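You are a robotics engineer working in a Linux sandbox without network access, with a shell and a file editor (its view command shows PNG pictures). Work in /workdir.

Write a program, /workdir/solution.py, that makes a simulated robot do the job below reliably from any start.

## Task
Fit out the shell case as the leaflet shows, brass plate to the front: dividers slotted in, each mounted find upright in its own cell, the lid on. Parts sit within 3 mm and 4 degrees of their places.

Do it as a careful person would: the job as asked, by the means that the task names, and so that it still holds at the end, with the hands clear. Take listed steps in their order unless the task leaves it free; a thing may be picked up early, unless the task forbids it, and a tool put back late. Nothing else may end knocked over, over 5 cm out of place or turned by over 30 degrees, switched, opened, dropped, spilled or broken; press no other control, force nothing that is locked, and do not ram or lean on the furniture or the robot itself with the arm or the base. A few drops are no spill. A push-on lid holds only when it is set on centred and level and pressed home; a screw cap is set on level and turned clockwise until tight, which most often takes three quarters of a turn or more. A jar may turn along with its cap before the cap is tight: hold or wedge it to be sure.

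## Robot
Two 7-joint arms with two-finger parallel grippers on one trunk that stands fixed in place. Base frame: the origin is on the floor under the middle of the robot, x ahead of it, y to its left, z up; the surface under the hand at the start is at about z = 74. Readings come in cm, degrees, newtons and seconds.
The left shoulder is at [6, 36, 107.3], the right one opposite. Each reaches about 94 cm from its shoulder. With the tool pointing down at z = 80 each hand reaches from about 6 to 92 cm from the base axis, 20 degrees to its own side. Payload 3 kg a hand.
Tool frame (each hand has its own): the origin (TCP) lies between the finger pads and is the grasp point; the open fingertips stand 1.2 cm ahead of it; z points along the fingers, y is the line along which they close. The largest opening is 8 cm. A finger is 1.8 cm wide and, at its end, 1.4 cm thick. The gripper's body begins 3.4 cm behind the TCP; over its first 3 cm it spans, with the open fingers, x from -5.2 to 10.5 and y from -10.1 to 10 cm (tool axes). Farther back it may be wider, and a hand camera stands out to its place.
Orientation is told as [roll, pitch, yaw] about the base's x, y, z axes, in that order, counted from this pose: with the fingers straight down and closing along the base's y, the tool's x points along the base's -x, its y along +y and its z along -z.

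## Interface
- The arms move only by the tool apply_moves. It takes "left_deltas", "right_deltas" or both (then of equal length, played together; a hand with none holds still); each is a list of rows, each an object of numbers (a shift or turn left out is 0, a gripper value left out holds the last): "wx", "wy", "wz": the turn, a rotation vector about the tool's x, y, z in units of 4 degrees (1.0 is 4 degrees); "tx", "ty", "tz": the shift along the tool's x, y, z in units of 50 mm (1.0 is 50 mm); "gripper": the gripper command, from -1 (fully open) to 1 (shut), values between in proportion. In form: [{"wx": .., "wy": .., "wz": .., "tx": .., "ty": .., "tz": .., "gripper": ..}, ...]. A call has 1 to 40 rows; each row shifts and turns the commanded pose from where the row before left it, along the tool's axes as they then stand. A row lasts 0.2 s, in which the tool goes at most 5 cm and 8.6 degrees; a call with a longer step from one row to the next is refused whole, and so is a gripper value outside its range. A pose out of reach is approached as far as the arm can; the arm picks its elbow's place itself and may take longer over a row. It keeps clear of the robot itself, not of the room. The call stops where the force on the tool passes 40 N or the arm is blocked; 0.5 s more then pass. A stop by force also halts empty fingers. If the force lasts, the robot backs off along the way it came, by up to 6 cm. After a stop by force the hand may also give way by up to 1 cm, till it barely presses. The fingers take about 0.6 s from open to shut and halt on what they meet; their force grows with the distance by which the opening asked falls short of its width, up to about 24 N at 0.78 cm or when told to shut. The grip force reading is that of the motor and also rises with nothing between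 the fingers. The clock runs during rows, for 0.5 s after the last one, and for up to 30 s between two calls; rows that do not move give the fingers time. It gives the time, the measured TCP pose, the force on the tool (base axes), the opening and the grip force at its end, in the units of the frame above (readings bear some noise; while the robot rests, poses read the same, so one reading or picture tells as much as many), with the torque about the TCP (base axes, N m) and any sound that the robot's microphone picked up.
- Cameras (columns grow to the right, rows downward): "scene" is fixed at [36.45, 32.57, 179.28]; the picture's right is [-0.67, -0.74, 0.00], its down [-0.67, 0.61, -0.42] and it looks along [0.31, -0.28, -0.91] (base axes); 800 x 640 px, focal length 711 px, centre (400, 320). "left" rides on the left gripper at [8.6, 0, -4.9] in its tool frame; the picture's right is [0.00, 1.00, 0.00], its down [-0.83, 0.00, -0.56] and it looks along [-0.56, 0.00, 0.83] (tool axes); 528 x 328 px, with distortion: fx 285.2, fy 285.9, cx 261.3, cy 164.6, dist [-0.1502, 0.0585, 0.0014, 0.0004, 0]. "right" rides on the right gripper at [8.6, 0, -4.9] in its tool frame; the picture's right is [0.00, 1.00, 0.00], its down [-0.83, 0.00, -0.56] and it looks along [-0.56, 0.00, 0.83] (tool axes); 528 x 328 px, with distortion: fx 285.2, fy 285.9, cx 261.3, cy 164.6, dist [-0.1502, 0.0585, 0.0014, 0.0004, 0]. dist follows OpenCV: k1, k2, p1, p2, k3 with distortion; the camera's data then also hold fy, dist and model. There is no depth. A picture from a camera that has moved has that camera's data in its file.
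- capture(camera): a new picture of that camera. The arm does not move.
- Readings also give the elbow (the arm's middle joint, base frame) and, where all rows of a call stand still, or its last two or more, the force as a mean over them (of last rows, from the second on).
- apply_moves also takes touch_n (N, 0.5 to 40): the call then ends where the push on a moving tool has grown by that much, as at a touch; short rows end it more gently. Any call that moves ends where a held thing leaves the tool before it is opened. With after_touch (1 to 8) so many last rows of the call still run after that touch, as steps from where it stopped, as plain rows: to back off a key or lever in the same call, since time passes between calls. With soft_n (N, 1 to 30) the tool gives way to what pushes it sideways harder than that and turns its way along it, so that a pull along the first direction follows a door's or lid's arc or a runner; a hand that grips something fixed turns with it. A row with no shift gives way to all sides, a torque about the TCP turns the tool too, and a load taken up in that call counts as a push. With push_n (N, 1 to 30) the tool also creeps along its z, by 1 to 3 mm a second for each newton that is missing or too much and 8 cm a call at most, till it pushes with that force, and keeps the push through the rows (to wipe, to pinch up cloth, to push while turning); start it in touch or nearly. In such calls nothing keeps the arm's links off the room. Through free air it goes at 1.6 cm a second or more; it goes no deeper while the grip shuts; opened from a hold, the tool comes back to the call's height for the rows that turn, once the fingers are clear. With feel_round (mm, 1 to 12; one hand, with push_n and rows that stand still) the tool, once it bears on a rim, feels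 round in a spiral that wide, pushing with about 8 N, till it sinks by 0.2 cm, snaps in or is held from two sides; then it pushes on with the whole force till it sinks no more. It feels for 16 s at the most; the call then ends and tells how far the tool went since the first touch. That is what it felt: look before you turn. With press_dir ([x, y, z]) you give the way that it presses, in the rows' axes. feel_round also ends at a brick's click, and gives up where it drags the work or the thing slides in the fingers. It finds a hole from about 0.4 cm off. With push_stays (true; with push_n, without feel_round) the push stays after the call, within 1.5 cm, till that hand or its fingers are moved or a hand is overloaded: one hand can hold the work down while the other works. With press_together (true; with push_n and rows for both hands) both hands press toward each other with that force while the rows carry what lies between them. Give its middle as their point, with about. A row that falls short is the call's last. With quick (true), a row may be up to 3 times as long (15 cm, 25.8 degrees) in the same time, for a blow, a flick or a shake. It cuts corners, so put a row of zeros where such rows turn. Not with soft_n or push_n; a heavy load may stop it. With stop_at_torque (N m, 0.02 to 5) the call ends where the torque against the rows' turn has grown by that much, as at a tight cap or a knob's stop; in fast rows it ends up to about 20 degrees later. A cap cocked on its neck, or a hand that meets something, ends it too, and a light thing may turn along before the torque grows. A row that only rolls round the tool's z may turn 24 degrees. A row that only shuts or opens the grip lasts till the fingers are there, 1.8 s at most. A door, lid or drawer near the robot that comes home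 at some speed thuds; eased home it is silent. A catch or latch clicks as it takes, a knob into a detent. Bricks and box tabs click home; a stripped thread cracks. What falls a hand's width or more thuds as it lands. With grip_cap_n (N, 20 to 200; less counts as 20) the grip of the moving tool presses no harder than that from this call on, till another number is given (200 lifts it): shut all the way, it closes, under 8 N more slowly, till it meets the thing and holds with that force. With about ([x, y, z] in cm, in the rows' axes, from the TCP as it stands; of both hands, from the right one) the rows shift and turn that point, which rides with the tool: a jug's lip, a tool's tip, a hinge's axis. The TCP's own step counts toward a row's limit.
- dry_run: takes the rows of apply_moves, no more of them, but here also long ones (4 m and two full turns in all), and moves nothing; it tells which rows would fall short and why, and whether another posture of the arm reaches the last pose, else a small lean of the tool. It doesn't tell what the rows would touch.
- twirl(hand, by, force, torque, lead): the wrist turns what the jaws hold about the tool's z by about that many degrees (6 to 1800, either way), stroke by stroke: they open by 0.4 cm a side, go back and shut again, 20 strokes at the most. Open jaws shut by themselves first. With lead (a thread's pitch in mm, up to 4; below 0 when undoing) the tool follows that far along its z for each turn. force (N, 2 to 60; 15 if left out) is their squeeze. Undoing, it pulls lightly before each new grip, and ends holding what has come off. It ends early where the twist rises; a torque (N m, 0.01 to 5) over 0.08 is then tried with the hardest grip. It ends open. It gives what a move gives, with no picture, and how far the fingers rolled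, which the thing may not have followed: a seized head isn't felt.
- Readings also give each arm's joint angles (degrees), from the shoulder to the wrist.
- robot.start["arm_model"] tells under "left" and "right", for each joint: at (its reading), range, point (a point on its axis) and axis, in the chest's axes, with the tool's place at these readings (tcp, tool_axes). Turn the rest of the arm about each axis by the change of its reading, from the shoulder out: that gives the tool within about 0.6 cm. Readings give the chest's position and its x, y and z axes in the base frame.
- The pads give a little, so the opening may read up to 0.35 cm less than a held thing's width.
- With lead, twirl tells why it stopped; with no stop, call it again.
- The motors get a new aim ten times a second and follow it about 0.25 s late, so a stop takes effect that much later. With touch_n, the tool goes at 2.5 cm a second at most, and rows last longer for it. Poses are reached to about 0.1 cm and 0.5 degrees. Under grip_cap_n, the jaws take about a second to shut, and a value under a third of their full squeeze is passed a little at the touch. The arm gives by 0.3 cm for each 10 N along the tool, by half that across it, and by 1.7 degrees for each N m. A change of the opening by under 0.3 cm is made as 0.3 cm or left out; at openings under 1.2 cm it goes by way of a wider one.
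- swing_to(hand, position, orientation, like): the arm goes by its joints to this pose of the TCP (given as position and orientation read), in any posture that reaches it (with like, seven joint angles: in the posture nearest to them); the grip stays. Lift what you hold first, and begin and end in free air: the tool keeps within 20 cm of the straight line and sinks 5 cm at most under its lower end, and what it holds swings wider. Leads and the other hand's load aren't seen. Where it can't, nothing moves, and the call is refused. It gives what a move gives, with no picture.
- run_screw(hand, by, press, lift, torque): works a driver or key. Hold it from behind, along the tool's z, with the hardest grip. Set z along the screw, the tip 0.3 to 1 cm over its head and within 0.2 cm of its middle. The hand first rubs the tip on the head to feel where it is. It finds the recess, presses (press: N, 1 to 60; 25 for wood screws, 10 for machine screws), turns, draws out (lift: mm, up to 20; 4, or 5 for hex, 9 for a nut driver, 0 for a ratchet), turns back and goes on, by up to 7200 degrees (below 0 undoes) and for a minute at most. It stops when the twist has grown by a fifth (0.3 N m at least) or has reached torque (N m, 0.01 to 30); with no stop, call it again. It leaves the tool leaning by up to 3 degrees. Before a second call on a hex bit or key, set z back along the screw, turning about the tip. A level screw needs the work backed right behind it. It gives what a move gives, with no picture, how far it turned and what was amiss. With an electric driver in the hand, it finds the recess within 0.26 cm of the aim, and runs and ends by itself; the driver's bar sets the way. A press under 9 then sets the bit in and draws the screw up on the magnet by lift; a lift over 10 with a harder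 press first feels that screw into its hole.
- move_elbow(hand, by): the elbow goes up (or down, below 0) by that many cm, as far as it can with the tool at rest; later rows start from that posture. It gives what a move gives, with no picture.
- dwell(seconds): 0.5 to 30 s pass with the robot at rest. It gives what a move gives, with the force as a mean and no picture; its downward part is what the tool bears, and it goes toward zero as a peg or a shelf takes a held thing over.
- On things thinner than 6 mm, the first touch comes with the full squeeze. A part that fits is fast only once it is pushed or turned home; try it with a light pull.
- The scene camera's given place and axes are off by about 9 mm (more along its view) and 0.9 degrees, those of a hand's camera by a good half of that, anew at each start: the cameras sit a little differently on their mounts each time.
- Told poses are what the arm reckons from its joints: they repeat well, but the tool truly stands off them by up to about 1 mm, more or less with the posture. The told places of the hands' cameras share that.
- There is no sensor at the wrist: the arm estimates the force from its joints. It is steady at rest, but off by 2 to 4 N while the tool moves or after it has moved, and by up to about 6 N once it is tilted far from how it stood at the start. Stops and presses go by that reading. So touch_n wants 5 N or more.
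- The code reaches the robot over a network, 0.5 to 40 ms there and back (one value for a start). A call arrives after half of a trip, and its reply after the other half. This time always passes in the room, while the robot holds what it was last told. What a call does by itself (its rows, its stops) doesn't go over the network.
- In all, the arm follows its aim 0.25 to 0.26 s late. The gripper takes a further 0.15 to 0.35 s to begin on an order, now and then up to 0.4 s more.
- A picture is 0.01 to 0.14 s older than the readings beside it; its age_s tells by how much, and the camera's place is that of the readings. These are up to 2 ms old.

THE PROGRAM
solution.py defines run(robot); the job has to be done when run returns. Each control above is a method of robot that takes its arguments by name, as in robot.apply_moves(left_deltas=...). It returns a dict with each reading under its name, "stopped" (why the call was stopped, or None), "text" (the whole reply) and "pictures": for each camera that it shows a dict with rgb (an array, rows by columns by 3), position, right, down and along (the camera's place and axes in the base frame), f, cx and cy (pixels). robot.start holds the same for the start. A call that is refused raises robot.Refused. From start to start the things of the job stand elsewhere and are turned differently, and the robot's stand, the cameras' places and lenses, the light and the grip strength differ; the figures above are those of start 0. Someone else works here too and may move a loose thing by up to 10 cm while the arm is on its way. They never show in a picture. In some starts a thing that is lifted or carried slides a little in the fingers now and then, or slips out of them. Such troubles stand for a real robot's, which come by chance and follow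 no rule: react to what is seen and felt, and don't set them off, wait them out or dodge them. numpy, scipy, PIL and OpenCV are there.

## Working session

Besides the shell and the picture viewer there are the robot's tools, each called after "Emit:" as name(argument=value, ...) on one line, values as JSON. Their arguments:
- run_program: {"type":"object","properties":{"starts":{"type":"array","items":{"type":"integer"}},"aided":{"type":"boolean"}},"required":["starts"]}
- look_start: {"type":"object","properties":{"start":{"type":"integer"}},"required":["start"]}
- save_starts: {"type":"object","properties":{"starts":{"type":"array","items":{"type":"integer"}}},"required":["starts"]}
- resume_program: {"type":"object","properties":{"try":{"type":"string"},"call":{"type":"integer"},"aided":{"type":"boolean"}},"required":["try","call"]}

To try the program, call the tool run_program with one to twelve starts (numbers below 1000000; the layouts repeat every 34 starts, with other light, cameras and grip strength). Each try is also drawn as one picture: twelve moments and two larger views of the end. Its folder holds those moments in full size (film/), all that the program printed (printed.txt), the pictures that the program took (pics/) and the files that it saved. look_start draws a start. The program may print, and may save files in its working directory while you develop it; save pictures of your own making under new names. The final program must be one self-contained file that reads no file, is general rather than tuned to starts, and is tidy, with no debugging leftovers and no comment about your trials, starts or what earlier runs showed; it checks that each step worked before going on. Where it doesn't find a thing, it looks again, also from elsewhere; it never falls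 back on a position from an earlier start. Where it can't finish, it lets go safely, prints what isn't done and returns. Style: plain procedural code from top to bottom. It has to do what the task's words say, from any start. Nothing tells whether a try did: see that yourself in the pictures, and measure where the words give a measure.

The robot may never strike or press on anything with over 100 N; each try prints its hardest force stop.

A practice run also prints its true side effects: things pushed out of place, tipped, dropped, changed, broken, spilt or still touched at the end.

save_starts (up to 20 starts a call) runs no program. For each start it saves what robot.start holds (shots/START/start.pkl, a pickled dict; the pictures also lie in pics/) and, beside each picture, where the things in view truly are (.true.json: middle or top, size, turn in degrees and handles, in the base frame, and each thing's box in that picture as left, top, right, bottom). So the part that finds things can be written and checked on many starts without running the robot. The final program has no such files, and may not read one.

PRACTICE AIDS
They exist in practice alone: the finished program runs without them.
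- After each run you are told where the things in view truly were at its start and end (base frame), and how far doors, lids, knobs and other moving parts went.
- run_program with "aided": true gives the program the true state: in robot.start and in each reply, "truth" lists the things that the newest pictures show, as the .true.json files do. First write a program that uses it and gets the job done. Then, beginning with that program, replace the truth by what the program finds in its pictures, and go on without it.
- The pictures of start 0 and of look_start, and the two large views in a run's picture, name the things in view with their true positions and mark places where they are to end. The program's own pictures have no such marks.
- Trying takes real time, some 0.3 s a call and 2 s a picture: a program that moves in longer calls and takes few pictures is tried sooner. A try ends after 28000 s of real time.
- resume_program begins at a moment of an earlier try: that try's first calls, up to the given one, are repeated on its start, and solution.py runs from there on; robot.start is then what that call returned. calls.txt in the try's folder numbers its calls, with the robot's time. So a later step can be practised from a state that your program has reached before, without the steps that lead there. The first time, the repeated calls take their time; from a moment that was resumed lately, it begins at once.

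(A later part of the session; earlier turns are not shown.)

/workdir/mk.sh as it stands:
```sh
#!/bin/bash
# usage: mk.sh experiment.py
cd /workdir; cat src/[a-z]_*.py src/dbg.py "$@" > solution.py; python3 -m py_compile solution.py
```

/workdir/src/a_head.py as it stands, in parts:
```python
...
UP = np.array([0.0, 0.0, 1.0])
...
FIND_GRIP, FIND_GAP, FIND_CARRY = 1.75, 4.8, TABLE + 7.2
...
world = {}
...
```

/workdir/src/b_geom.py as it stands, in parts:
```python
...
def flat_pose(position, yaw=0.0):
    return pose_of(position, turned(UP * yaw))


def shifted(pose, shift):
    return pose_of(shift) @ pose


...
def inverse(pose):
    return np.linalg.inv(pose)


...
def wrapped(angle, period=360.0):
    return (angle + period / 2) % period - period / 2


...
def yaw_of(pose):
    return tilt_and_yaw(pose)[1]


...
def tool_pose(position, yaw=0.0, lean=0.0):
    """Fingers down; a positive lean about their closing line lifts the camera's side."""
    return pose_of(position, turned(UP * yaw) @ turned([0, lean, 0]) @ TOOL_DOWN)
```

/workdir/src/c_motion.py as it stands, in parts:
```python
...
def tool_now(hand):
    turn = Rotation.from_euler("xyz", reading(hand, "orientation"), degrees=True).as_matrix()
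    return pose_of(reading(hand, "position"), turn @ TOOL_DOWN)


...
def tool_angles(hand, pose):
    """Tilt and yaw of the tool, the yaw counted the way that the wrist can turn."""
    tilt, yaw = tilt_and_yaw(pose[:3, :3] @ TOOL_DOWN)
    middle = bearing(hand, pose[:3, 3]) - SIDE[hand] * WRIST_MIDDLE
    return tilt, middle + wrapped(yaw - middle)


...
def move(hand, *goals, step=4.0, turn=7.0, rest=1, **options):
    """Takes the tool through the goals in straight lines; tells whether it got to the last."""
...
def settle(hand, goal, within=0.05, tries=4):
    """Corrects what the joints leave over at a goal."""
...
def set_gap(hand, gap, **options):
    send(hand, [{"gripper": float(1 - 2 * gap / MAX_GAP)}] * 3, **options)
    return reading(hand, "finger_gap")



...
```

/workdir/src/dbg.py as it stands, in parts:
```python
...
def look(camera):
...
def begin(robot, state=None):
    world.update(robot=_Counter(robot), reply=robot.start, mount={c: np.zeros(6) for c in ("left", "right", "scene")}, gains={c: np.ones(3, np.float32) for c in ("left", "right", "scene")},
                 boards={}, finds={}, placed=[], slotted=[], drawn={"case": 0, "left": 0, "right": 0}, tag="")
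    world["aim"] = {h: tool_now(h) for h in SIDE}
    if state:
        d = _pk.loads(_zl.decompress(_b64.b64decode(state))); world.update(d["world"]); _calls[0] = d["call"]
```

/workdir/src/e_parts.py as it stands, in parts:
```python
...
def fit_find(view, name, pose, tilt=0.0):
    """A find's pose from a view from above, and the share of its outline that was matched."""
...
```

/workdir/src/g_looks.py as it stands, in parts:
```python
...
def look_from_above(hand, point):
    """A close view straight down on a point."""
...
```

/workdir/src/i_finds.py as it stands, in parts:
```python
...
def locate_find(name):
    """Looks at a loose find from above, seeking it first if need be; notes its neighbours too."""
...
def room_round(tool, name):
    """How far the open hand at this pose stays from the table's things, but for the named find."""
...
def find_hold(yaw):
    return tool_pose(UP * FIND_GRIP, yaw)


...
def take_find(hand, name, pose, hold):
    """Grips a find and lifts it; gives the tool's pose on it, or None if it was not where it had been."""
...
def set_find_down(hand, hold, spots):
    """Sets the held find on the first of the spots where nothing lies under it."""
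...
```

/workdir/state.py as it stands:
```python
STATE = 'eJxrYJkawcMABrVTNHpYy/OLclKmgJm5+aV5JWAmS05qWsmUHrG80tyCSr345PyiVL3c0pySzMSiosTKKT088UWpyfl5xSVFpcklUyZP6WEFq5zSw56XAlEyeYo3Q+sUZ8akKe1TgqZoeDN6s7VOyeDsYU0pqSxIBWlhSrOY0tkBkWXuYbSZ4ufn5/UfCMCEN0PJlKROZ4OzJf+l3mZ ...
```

Emit:
resume_program(try="016_start0", call=70)

```text
start 0: the program ran to its end; ended at 765 s after 356 calls; force stops 0; side effects: none; picture: runs/021_start0/film.png
truly, at the start (base frame, cm): long divider middle [81.1, 39.0, 76.1], turned -84.0 degrees; short divider middle [82.6, -18.5, 76.1], turned -90.0 degrees; long divider middle [85.9, 39.5, 76.1], turned -84.0 degrees; short divider middle [87.4, -18.5, 76.1], turned -90.0 degrees; mounted pink scallop middle [68.3, -26.3, 75.8], turned -90.0 degrees; mounted green sea glass middle [55.1, -14.5, 75.4], turned -27.0 degrees; mounted white sand dollar middle [77.3, -16.6, 75.7], turned 2.0 degrees; mounted brown cockle middle [56.9, -30.8, 75.9], turned 47.0 degrees; mounted orange starfish middle [76.7, -10.0, 75.8], turned -107.0 degrees; mounted purple scallop middle [60.4, -21.1, 75.8], turned -44.0 degrees; mounted blue sea glass middle [75.2, -24.9, 75.6], turned -112.0 degrees; mounted beige whelk middle [68.3, -10.7, 76.1], turned -44.0 degrees; mounted yellow cockle middle [68.3, -18.5, 75.9], turned -113.0 degrees; glazed case lid middle [66.2, 37.4, 76.5], turned -84.0 degrees; mounted shell board middle [72.8, -18.5, 74.8], turned -90.0 degrees; shell case middle [73.8, 9.5, 76.3], turned -90.0 degrees
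truly, at the end (base frame, cm): long divider middle [81.1, 39.0, 76.1], turned -84.0 degrees; short divider middle [82.7, -18.5, 76.1], turned -90.0 degrees; long divider middle [85.9, 39.5, 76.1], turned -84.0 degrees; short divider middle [87.5, -18.5, 76.1], turned -90.0 degrees; mounted pink scallop middle [68.3, -26.7, 75.8], turned -91.0 degrees; mounted green sea glass middle [60.5, -8.9, 75.6], turned -23.0 degrees; mounted white sand dollar middle [78.6, -14.5, 75.7], turned 0.0 degrees; mounted brown cockle middle [57.0, -30.8, 75.9], turned 47.0 degrees; mounted orange starfish middle [76.9, -10.1, 75.8], turned -107.0 degrees; mounted purple scallop middle [60.4, -21.1, 75.8], turned -44.0 degrees; mounted blue sea glass middle [75.3, -25.3, 75.6], turned -111.0 degrees; mounted beige whelk middle [67.7, -10.1, 76.1], turned -44.0 degrees; mounted yellow cockle middle [67.9, -18.0, 75.9], turned -119.0 degrees; glazed case lid middle [66.2, 37.4, 76.5], turned -84.0 degrees; mounted shell board middle [72.9, -18.5, 74.8], turned -90.0 degrees; shell case middle [65.2, 9.5, 76.3], turned -90.0 degrees
pink 2 2.8 0 tip 1.70 F 7.8 2.84 tool 0.04 0.02 6.2 find -0.06 -0.07 1.6 0.92
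pink 3 3.2 0 tip 1.60 F 7.5 3.28 tool 0.08 -0.05 -6.2 find -0.13 -0.17 -1.2 0.94
pink 4 3.2 0 tip 1.63 F 8.2 3.26 tool 0.26 -0.00 0.0 find 0.15 -0.10 0.7 0.93
pink 5 3.2 38 tip 1.46 F 7.7 3.23 tool -0.01 0.05 5.8 find -0.03 -0.06 -2.0 0.94
pink 6 3.2 -38 tip 1.46 F 7.3 3.28 tool 0.06 -0.06 -5.9 find -0.07 -0.07 -0.1 0.94
gree 8 2.8 0 tip 1.56 F 11.6 2.73 tool 0.07 0.09 6.0 find 0.05 -0.10 -0.4 0.96
gree 9 3.2 0 tip 0.50 F 1.6 3.23 tool 0.02 0.01 -5.8 find -0.59 0.01 177.9 0.08
whit 11 2.8 0 tip 1.47 F 5.9 2.86 tool -0.01 0.01 5.6 find -0.04 0.09 0.5 1.0
whit 12 3.2 0 tip 1.42 F 6.8 3.26 tool 0.08 0.02 -6.0 find -0.08 0.04 -0.5 1.0
whit 13 3.2 0 tip 1.13 F 1.7 3.17 tool 0.32 -0.01 0.0 find 0.00 0.00 18.5 0.0
oran 15 2.8 0 tip 1.50 F 6.6 2.84 tool 0.07 0.01 6.0 find -0.08 0.00 1.1 0.78
oran 16 3.2 0 tip 1.38 F 7.7 3.32 tool -0.06 -0.01 -5.9 find 0.02 -0.01 -2.0 0.79
oran 17 3.2 0 tip 1.42 F 7.4 3.34 tool 0.31 0.01 0.1 find 0.15 0.01 1.4 0.78
oran 18 3.2 38 tip 1.39 F 7.0 3.21 tool 0.04 -0.04 5.8 find 0.04 -0.01 -0.1 0.82
oran 19 3.2 -38 tip 1.41 F 7.4 3.26 tool 0.08 -0.04 -6.0 find 0.02 0.04 -0.5 0.79
blue 21 2.8 0 tip 1.55 F 6.9 2.79 tool 0.09 -0.02 5.5 find -0.15 -0.17 1.3 0.97
blue 22 3.2 0 tip 1.08 F 12.0 3.17 tool 0.06 0.01 -6.0 find -0.06 -0.11 -0.8 0.93
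blue 23 3.2 0 tip 1.09 F 10.4 3.21 tool 0.30 0.11 0.1 find 0.37 -0.10 0.3 0.93
blue 24 3.2 38 tip 1.08 F 6.3 3.19 tool 0.01 0.04 5.8 find -0.03 0.01 3.0 0.93
blue 25 3.2 -38 tip 1.09 F 6.0 3.19 tool 0.07 0.05 -5.8 find 0.02 0.04 -2.0 0.98
beig 27 2.8 0 tip 2.09 F 0.3 2.79 tool -0.02 0.10 5.9 find -0.03 0.44 0.2 0.98
beig 28 3.2 0 tip 1.81 F 1.4 3.21 tool 0.00 -0.02 -6.0 find -0.05 0.20 -0.2 0.99
beig 29 3.2 0 tip 1.80 F 1.6 3.17 tool 0.23 0.04 -0.0 find 0.01 0.26 0.3 0.98
beig 30 3.2 38 tip 1.11 F 7.0 3.19 tool 0.10 0.04 6.1 find 0.01 0.00 1.7 0.99
beig 31 3.2 -38 tip 1.11 F 6.4 3.21 tool 0.01 -0.06 -5.7 find 0.02 -0.07 -1.9 0.99
yell 33 2.8 0 tip 1.58 F 7.1 2.84 tool 0.04 -0.02 6.0 find -0.01 -0.05 1.1 1.0
yell 34 3.2 0 tip 1.10 F 7.5 3.21 tool 0.02 0.02 -5.8 find -0.05 -0.02 -5.2 1.0
yell 35 3.2 0 tip 1.12 F 8.2 3.23 tool 0.24 0.08 -0.0 find -0.35 0.36 -0.0 1.0
yell 36 3.2 38 tip 1.10 F 7.5 3.23 tool 0.09 0.06 5.8 find -0.06 -0.01 0.7 1.0
yell 37 3.2 -38 tip 1.09 F 6.7 3.19 tool 0.08 0.03 -6.0 find -0.17 -0.05 -2.5 1.0
```

```bash
cd /workdir && cat > e8.py <<'E'
def run(robot):
    begin(robot, STATE); h="right"
    _p=print; globals()["print"]=lambda *a:0
    for name,spot in (("yellow cockle",(-3.5,-4)),("green sea glass",(2,-2))):
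        pose = locate_find(name)
        hold=max([find_hold(y) for y in range(-90,91,15)],key=lambda H:min(room_round(pose@H,name),0.6)-abs(tool_angles(h,pose@H)[1])/1000)
        hold=take_find(h,name,pose,hold); goal=world["case"]@flat_pose((*spot,1.2),yaw_of(pose)); set_find_down(h,hold,[goal])
        set_gap(h,8); v=look_from_above(h,goal[:3,3]); P = world["aim"][h].copy(); pose,_=fit_find(v,name,goal)
        for grip,drop,op in ((1.75,0,4.0),(1.75,1.15,4.0),(2.0,0.8,4.0),(2.0,0.8,3.86),(2.1,0.65,4.0)):
            out=[]
            for k in range(9 if drop else 3):
                yaw0 = tool_angles(h,P)[1]
                G=tool_pose([*pose[:2,3],75.2+grip],yaw0+(k%3-1)*25)
                set_gap(h, FIND_GAP); move(h, shifted(G,3*UP), G, step=1, rest=2); settle(h,G,tries=1)
                gap=set_gap(h,0); A=tool_now(h)
                back=(goal[:3,3]-pose[:3,3])*(1,1,0)
                move(h, shifted(world["aim"][h],drop*UP+back*(drop>0)), step=0.4, rest=2)
                B=tool_now(h)
                set_gap(h, op); move(h, shifted(G,4*UP), step=1, rest=0); set_gap(h,6); move(h,P,rest=3)
                exp=B@inverse(A)@flat_pose([*A[:2,3],75.2],yaw_of(pose))
                v=look(h); new,share = fit_find(v, name, flat_pose([*exp[:2,3],75.2],yaw_of(pose)))
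                d = G[:3,:3].T @ (new[:3,3]-exp[:3,3])
                out.append("%.0f,%.0f,%.1f%s"%(d[0]*100,d[1]*100,wrapped(yaw_of(new)-yaw_of(exp)),"" if share>0.6 else "?%d"%v["n"]))
                if share<0.5: break
                pose=flat_pose([*new[:2,3],75.2],yaw_of(new))
            _p(name[:5],grip,drop,op," ".join(out))
        if "yellow" in name:
            hold=take_find(h,name,pose,find_hold(tool_angles(h,P)[1]-yaw_of(pose))); set_find_down(h,hold,[world["case"]@flat_pose((-4,6,1.2),yaw_of(pose))])
E
./mk.sh state.py e8.py
```

```text
(no output)
```

Emit:
resume_program(try="016_start0", call=70)

```text
start 0: the program ran to its end; ended at 1297 s after 783 calls; force stops 0; side effects: none; picture: runs/022_start0/film.png
truly, at the start (base frame, cm): long divider middle [81.1, 39.0, 76.1], turned -84.0 degrees; short divider middle [82.6, -18.5, 76.1], turned -90.0 degrees; long divider middle [85.9, 39.5, 76.1], turned -84.0 degrees; short divider middle [87.4, -18.5, 76.1], turned -90.0 degrees; mounted pink scallop middle [68.3, -26.3, 75.8], turned -90.0 degrees; mounted green sea glass middle [55.1, -14.5, 75.4], turned -27.0 degrees; mounted white sand dollar middle [77.3, -16.6, 75.7], turned 2.0 degrees; mounted brown cockle middle [56.9, -30.8, 75.9], turned 47.0 degrees; mounted orange starfish middle [76.7, -10.0, 75.8], turned -107.0 degrees; mounted purple scallop middle [60.4, -21.1, 75.8], turned -44.0 degrees; mounted blue sea glass middle [75.2, -24.9, 75.6], turned -112.0 degrees; mounted beige whelk middle [68.3, -10.7, 76.1], turned -44.0 degrees; mounted yellow cockle middle [68.3, -18.5, 75.9], turned -113.0 degrees; glazed case lid middle [66.2, 37.4, 76.5], turned -84.0 degrees; mounted shell board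 middle [72.8, -18.5, 74.8], turned -90.0 degrees; shell case middle [73.8, 9.5, 76.3], turned -90.0 degrees
truly, at the end (base frame, cm): long divider middle [81.1, 39.0, 76.1], turned -84.0 degrees; short divider middle [82.6, -18.5, 76.1], turned -90.0 degrees; long divider middle [85.9, 39.5, 76.1], turned -84.0 degrees; short divider middle [87.4, -18.5, 76.1], turned -90.0 degrees; mounted green sea glass middle [67.1, 7.4, 76.0], turned -23.0 degrees; mounted white sand dollar middle [77.3, -16.6, 75.7], turned 2.0 degrees; mounted brown cockle middle [56.9, -30.8, 75.9], turned 47.0 degrees; mounted orange starfish middle [76.7, -10.0, 75.8], turned -107.0 degrees; mounted purple scallop middle [60.4, -21.1, 75.8], turned -44.0 degrees; mounted beige whelk middle [68.3, -10.7, 76.1], turned -44.0 degrees; mounted yellow cockle middle [61.1, 15.6, 76.3], turned -129.0 degrees; glazed case lid middle [66.2, 37.4, 76.5], turned -84.0 degrees; shell case middle [65.2, 9.6, 76.3], turned -90.0 degrees; mounted shell board middle [72.8, -18.5, 74.8], turned -90.0 degrees; shell case leaflet middle [103.1, 3.1, 87.3], turned -91.0 degrees; case lid board middle [71.4, 38.0, 74.8], turned -84.0 degrees
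yello 1.75 0 4.0 6,-11,-0.2 4,-8,0.0 4,-6,0.2
yello 1.75 1.15 4.0 -1,-4,0.5 -19,-4,0.5 11,-21,-0.4 3,-12,-0.2 69,-4,0.0 5,-5,0.4 2,-8,-0.5 6,-10,0.6 -7,-6,0.0
yello 2.0 0.8 4.0 3,-14,-0.3 -4,-13,0.1 0,-3,0.1 -1,-14,-0.2 -2,-57,-0.1 2,-5,-0.1 -1,-13,-0.1 -5,-9,-0.0 6,-5,0.1
yello 2.0 0.8 3.86 -7,-12,-0.1 -3,-9,0.3 -10,-6,-0.1 0,1,0.6 6,-1,-0.4 -7,-14,-0.1 -11,13,0.2 -6,-10,0.4 -2,3,0.3
yello 2.1 0.65 4.0 44,4,-5.8 3,-8,0.1 -22,9,-5.0 -6,-10,0.2 -3,10,-6.7 -19,-13,-0.7 5,15,0.1 -2,52,0.2 -3,-8,-0.3
green 1.75 0 4.0 1,-10,0.4 -3,-8,0.0 -0,-3,-0.3
green 1.75 1.15 4.0 3,-10,0.5 -4,-11,0.1 -9,-9,-0.3 17,-38,-162.1?56
green 2.0 0.8 4.0 37,-8,1.5 -1,-25,-0.3 -3,-7,-0.1 6,-28,0.4 -3,-7,-0.1 -7,17,0.1 3,-10,0.1 -6,-12,0.5 -11,3,-0.9
green 2.0 0.8 3.86 -9,-13,0.3 -4,-10,-0.0 -2,-7,-0.0 -2,-8,0.3 -15,-9,0.0 -11,-6,-0.0 -12,-12,-0.0 -11,-10,0.2 -22,4,-0.3
green 2.1 0.65 4.0 1,-15,0.0 -5,-5,-0.2 -5,-9,-0.2 -20,-16,0.3 -13,-22,-0.5 -14,-7,-0.1 -3,-6,0.4 -14,-17,0.2 -8,-1,-0.5
```

```bash
cd /workdir; ls; ls src runs | head -80; cat mk.sh; wc -l src/*.py
```

```text
__pycache__
cam.py
data.py
dv.py
e1.py
e2.py
e3.py
e4.py
e5.py
e6.py
e7.py
e8.py
fit0.py
lf.py
lib0.py
m0_left.npy
m0_right.npy
mk.sh
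mkstate.py
mont.py
old_case_part.txt
p.py
pics
runs
shots
solution.py
src
start0
state.py
t1.py
t10.py
t11.py
t12.py
t13.py
t14.py
t15.py
t16.py
t17.py
t2.py
t3.py
t4.py
t5.py
t6.py
t7.py
t8.py
t9.py
tr.py
v
runs:
003_start1
004_start0
005_start0
006_start0
007_start0
008_start0
009_start1
009_start16
009_start22
009_start26
009_start30
009_start8
010_start16
011_start1
011_start26
011_start64
011_start8
012_start0
013_start0
014_start0
015_start0
016_start0
017_start0
018_start0
019_start0
020_start0
021_start0
022_start0

src:
a_head.py
b_geom.py
c_motion.py
d_vision.py
dbg.py
e_parts.py
f_survey.py
g_looks.py
i_finds.py
#!/bin/bash
# usage: mk.sh experiment.py
cd /workdir; cat src/[a-z]_*.py src/dbg.py "$@" > solution.py; python3 -m py_compile solution.py
   90 src/a_head.py
   85 src/b_geom.py
  126 src/c_motion.py
  175 src/d_vision.py
   43 src/dbg.py
  166 src/e_parts.py
  129 src/f_survey.py
  165 src/g_looks.py
  219 src/i_finds.py
 1198 total
```

```bash
cd /workdir; cat src/a_head.py src/b_geom.py src/c_motion.py
```

```text
"""Fits out the shell case: long dividers, short dividers, nine mounted finds, lid.

Lengths are in cm and angles in degrees. A pose is a 4 x 4 matrix in the base frame. A part's
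origin is the middle of its underside; the case's x axis points away from its brass plate.
"""
from itertools import product

import cv2
import numpy as np
from scipy import ndimage
from scipy.spatial.transform import Rotation

# The robot.
SHOULDER = {"left": np.array([6.0, 36.0, 107.3]), "right": np.array([6.0, -36.0, 107.3])}
SIDE = {"left": 1, "right": -1}
OTHER = {"left": "right", "right": "left"}
ARM_LENGTH = 71.9
WRIST_BACK, WRIST_ASIDE = 20.7, 8.8
WRIST_MIDDLE, WRIST_SWING = 45.0, 147.0
FINGERTIP = 1.2
MAX_GAP = 8.0
CAMERA_PLACE = np.array([8.6, 0.0, -4.9])
CAMERA_AXIS = np.array([-0.562, 0.0, 0.827])
TOOL_DOWN = np.diag([-1.0, 1.0, -1.0])
UP = np.array([0.0, 0.0, 1.0])
TOUCH = 6.0

# The parts.
TABLE = 74.0
CLEAR = TABLE + 10
BOARD_HALF, BOARD_THICK = (17.0, 13.0), 0.8
HOLDERS_AHEAD, HOLDER_HALF = (9.8, 14.6), (1.2, 10.7)
CASE_HALF, CASE_INSIDE, CASE_HEIGHT, CASE_FLOOR = (10.3, 11.5), (9.1, 10.3), 4.6, 1.2
CELL_PITCH = (6.2, 7.0)
LABEL_AHEAD, LABEL_HALF = 2.3, (0.44, 2.9)
DIVIDER_LENGTH = {"long": 21.3, "short": 18.9}
DIVIDER_THICK, DIVIDER_HEIGHT = 0.4, 2.6
MOUNT_RADIUS, MOUNT_HEIGHT = 1.9, 1.2
LID_LIP, LID_TOP, LID_FRAME, KNOB_TOP = 0.6, 1.4, 1.9, 3.4
FELT = np.array([170.0, 157.0, 122.0])

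# The leaflet's plan: where the dividers stand, and the finds from the far left to the near right.
SLOTS = [("long", (3.1, 0.0), 0.0), ("long", (-3.1, 0.0), 0.0), ("short", (0.0, 3.5), 90.0), ("short", (0.0, -3.5), 90.0)]
FINDS = ["pink scallop", "green sea glass", "white sand dollar",
         "brown cockle", "orange starfish", "purple scallop",
         "blue sea glass", "beige whelk", "yellow cockle"]

# Per find: the shell's red, green and blue share and brightness; the dark share near it and farther out.
FIND_LOOKS = {"pink scallop": (0.447, 0.288, 0.265, 1.14, 0.07, 0),
              "green sea glass": (0.257, 0.444, 0.299, 0.77, 0.50, 0),
              "white sand dollar": (0.347, 0.341, 0.313, 1.30, 0.13, 0),
              "brown cockle": (0.463, 0.323, 0.214, 0.70, 0.29, 0),
              "orange starfish": (0.499, 0.330, 0.171, 1.25, 0.25, 0),
              "purple scallop": (0.357, 0.268, 0.374, 0.72, 0.11, 0),
              "blue sea glass": (0.208, 0.331, 0.461, 0.90, 0.55, 0),
              "beige whelk": (0.399, 0.338, 0.261, 1.03, 0.58, 0),
              "yellow cockle": (0.452, 0.387, 0.161, 1.07, 0.25, 0)}
LOOKS_SPREAD, LOOKS_MOST = (0.018, 0.01, 0.018, 0.18, 0.12, 0.12), (99, 99, 99, 6, 5, 5)

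# The shells, turned as in the leaflet: their rims (half or a fifth of a regular one), where ribs meet.
SHELL_RIM = {
    "green sea glass": ((0.06, -1.63), (0.9, -1.0), (1.25, -0.31), (1.12, 0.08), (-0.02, 1.31), (-0.45, 1.5),
                        (-0.89, 1.06), (-0.99, 0.4), (-0.75, -0.75), (-0.49, -1.43), (-0.26, -1.66)),
    "blue sea glass": ((0.25, -1.4), (0.72, -0.96), (1.09, 0.06), (1.11, 0.47), (0.68, 1.24), (-0.03, 1.66),
                       (-0.82, 0.99), (-1.05, 0.3), (-0.67, -0.56), (0.0, -1.29)),
    "beige whelk": ((0, -1.78), (0.65, -1.22), (0.72, -0.72), (0.1, 1.3), (-0.1, 1.3), (-0.72, -0.72), (-0.65, -1.22)),
    "cockle": ((1.44, 0), (1.33, 0.93), (0.84, 1.48), (0.34, 1.65), (0.11, 1.61), (-0.21, 1.63), (-0.43, 1.49),
               (-0.7, 1.44), (-0.84, 1.24), (-1.12, 1.08), (-1.2, 0.81), (-1.41, 0.57), (-1.39, 0.3), (-1.49, 0)),
    "scallop": ((1.7, 0), (1.68, 0.65), (1.25, 0.8), (0.9, 1.57), (0.5, 1.93), (0, 2.05), (-0.69, 1.88),
                (-1.41, 1.18), (-1.62, 0.5), (-1.66, 0)),
    "orange starfish": ((1.75, -0.2), (1.75, 0.2), (0.93, 0.68))}
RIM_HEIGHT = 1.4
HINGE = {"scallop": 1.55, "cockle": 1.5}
FIVEFOLD = ("orange starfish", "white sand dollar")
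PETAL_ANGLE = 54.0

# How the work is done: the case's place, the TCP's height on a part, the fingertips' in a cell.
CASE_WORKS_AT, MOST_PULL = 65.0, 9.0
FIND_GRIP, FIND_GAP, FIND_CARRY = 1.75, 4.8, TABLE + 7.2
CELL_YAWS = (38, -38, 142, -142)
TIPS_IN_MIDDLE, TIPS_AT_WALL = 0.95, 1.7

# What the program knows at the moment; run() fills it.
world = {}


class Trouble(Exception):
    """A step cannot be finished."""


# ---------------------------------------------------------------- geometry

def turned(vector):
    return Rotation.from_rotvec(vector, degrees=True).as_matrix()


def turn_vector(matrix):
    return Rotation.from_matrix(matrix[:3, :3]).as_rotvec(degrees=True)


def pose_of(position=(0, 0, 0), turn=np.eye(3)):
    pose = np.eye(4)
    pose[:3, :3], pose[:3, 3] = turn, position
    return pose


def flat_pose(position, yaw=0.0):
    return pose_of(position, turned(UP * yaw))


def shifted(pose, shift):
    return pose_of(shift) @ pose


def at_height(pose, z):
    return shifted(pose, UP * (z - pose[2, 3]))


def nudged(pose, change):
    """The pose turned by change[:3] and shifted by change[3:] in its own axes."""
    return pose @ pose_of(change[3:], turned(change[:3]))


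def inverse(pose):
    return np.linalg.inv(pose)


def carried(pose, points):
    return np.asarray(points, float) @ pose[:3, :3].T + pose[:3, 3]


def unit(vectors):
    return vectors / np.maximum(np.linalg.norm(vectors, axis=-1, keepdims=True), 1e-9)


def wrapped(angle, period=360.0):
    return (angle + period / 2) % period - period / 2


def heading(vector):
    return np.degrees(np.arctan2(vector[1], vector[0]))


def tilt_and_yaw(turn):
    """Splits a turn into a yaw followed by a tilt about a level axis."""
    axis = turn[:3, 2]
    tilt = unit(np.cross(UP, axis)) * np.degrees(np.arccos(np.clip(axis[2], -1, 1)))
    return tilt, heading(turned(-tilt) @ turn[:3, 0])


def tilt_of(pose):
    return np.degrees(np.arccos(np.clip(pose[2, 2], -1, 1)))


def yaw_of(pose):
    return tilt_and_yaw(pose)[1]


def apart(first, second):
    """Distance and angle between two poses."""
    step = inverse(first) @ second
    return np.linalg.norm(step[:3, 3]), np.linalg.norm(turn_vector(step))


def beyond_edge(pose, half, points):
    """How far points lie outside a rectangle, as seen from above; negative inside."""
    over = np.abs(carried(inverse(pose), points)[..., :2]) - half
    return np.linalg.norm(np.maximum(over, 0), axis=-1) + np.minimum(over.max(-1), 0)


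def tool_pose(position, yaw=0.0, lean=0.0):
    """Fingers down; a positive lean about their closing line lifts the camera's side."""
    return pose_of(position, turned(UP * yaw) @ turned([0, lean, 0]) @ TOOL_DOWN)


# ---------------------------------------------------------------- moving the arms

def reading(hand, name):
    return world["reply"][f"{hand}_{name}"]


def tool_now(hand):
    turn = Rotation.from_euler("xyz", reading(hand, "orientation"), degrees=True).as_matrix()
    return pose_of(reading(hand, "position"), turn @ TOOL_DOWN)


def bearing(hand, position):
    return heading(np.asarray(position) - SHOULDER[hand])


def tool_angles(hand, pose):
    """Tilt and yaw of the tool, the yaw counted the way that the wrist can turn."""
    tilt, yaw = tilt_and_yaw(pose[:3, :3] @ TOOL_DOWN)
    middle = bearing(hand, pose[:3, 3]) - SIDE[hand] * WRIST_MIDDLE
    return tilt, middle + wrapped(yaw - middle)


def spare_reach(hand, pose):
    """How much arm is left at this pose; negative where the arm or the wrist falls short."""
    middle = bearing(hand, pose[:3, 3]) - SIDE[hand] * WRIST_MIDDLE
    if abs(tool_angles(hand, pose)[1] - middle) > WRIST_SWING:
        return -99.0
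    axis = pose[:3, 2]
    flange = pose[:3, 3] - WRIST_BACK * axis - SHOULDER[hand]
    along = flange @ axis
    across = np.linalg.norm(flange - along * axis) - WRIST_ASIDE
    return ARM_LENGTH - np.hypot(along, across)


def way_between(hand, start, end, step, turn):
    """Evenly spaced poses from start (left out) to end."""
    (tilt0, yaw0), (tilt1, yaw1) = tool_angles(hand, start), tool_angles(hand, end)
    shift = end[:3, 3] - start[:3, 3]
    angle = np.hypot(np.linalg.norm(tilt1 - tilt0), yaw1 - yaw0)
    count = int(np.ceil(max(np.linalg.norm(shift) / step, angle / turn, 1)))
    return [pose_of(start[:3, 3] + part * shift,
                    turned(tilt0 + part * (tilt1 - tilt0))
                    @ turned(UP * (yaw0 + part * (yaw1 - yaw0))) @ TOOL_DOWN)
            for part in np.arange(1, count + 1) / count]


def send(hand, rows, **options):
    world["reply"] = world["robot"].apply_moves(**{f"{hand}_deltas": rows}, **options)
    return world["reply"]["stopped"]


def move(hand, *goals, step=4.0, turn=7.0, rest=1, **options):
    """Takes the tool through the goals in straight lines; tells whether it got to the last."""
    way = [world["aim"][hand]]
    for goal in goals:
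        way += way_between(hand, way[-1], goal, step, turn)
    way += [way[-1]] * rest
    for first in range(0, len(way) - 1, 40):
        part = way[first:first + 41]
        steps = [inverse(a) @ b for a, b in zip(part, part[1:])]
        rows = [dict(zip(("wx", "wy", "wz", "tx", "ty", "tz"),
                         np.r_[turn_vector(s) / 4, s[:3, 3] / 5].round(6).tolist())) for s in steps]
        stopped = send(hand, rows, **options)
        distance, angle = apart(part[-1], tool_now(hand))
        if stopped or distance > 0.6 or angle > 2.5:
            world["aim"][hand] = tool_now(hand)
            return False
        world["aim"][hand] = part[-1]
    return True


def settle(hand, goal, within=0.05, tries=4):
    """Corrects what the joints leave over at a goal."""
    for _ in range(tries):
        now = tool_now(hand)
        distance, angle = apart(now, goal)
        if distance < within and angle < 6 * within:
            return
        error = inverse(now) @ goal
        move(hand, nudged(world["aim"][hand], 0.6 * np.r_[turn_vector(error), error[:3, 3]]))


def set_gap(hand, gap, **options):
    send(hand, [{"gripper": float(1 - 2 * gap / MAX_GAP)}] * 3, **options)
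    return reading(hand, "finger_gap")



def creep(hand, goal, step=0.3, turn=0.5):
    """Goes on in short steps, each making up for the last one's error; False at a touch."""
    planned = tool_now(hand)
    for target in way_between(hand, planned, goal, step, turn):
        error = inverse(tool_now(hand)) @ planned
        if error[2, 3] > 0.25:
            return False
        aim = nudged(world["aim"][hand] @ inverse(planned) @ target, 0.8 * np.r_[turn_vector(error), error[:3, 3]])
        if not move(hand, aim, touch_n=TOUCH):
            return False
        planned = target
    return True


def rise(hand, height, step=1.0):
    """Straight up to a height, if the hand is below it."""
    aim = world["aim"][hand]
    return aim[2, 3] >= height or move(hand, at_height(aim, height), step=step)


def park(hand):
    place = tool_pose((42, SIDE[hand] * 40, 100))
    if apart(world["aim"][hand], place)[0] > 1:
        rise(hand, CLEAR + 4, step=3)
        move(hand, place)


def travel(hand, goal, height=CLEAR, step=4.0):
    """Up, over and down to a goal, with the other hand out of the way."""
    park(OTHER[hand])
    start = world["aim"][hand]
    way = [at_height(pose, height) for pose in (start, goal) if pose[2, 3] < height - 0.01]
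    return move(hand, *way, goal, step=step, rest=3)


def nearer_hand(point):
    return "left" if point[1] > 0 else "right"
```

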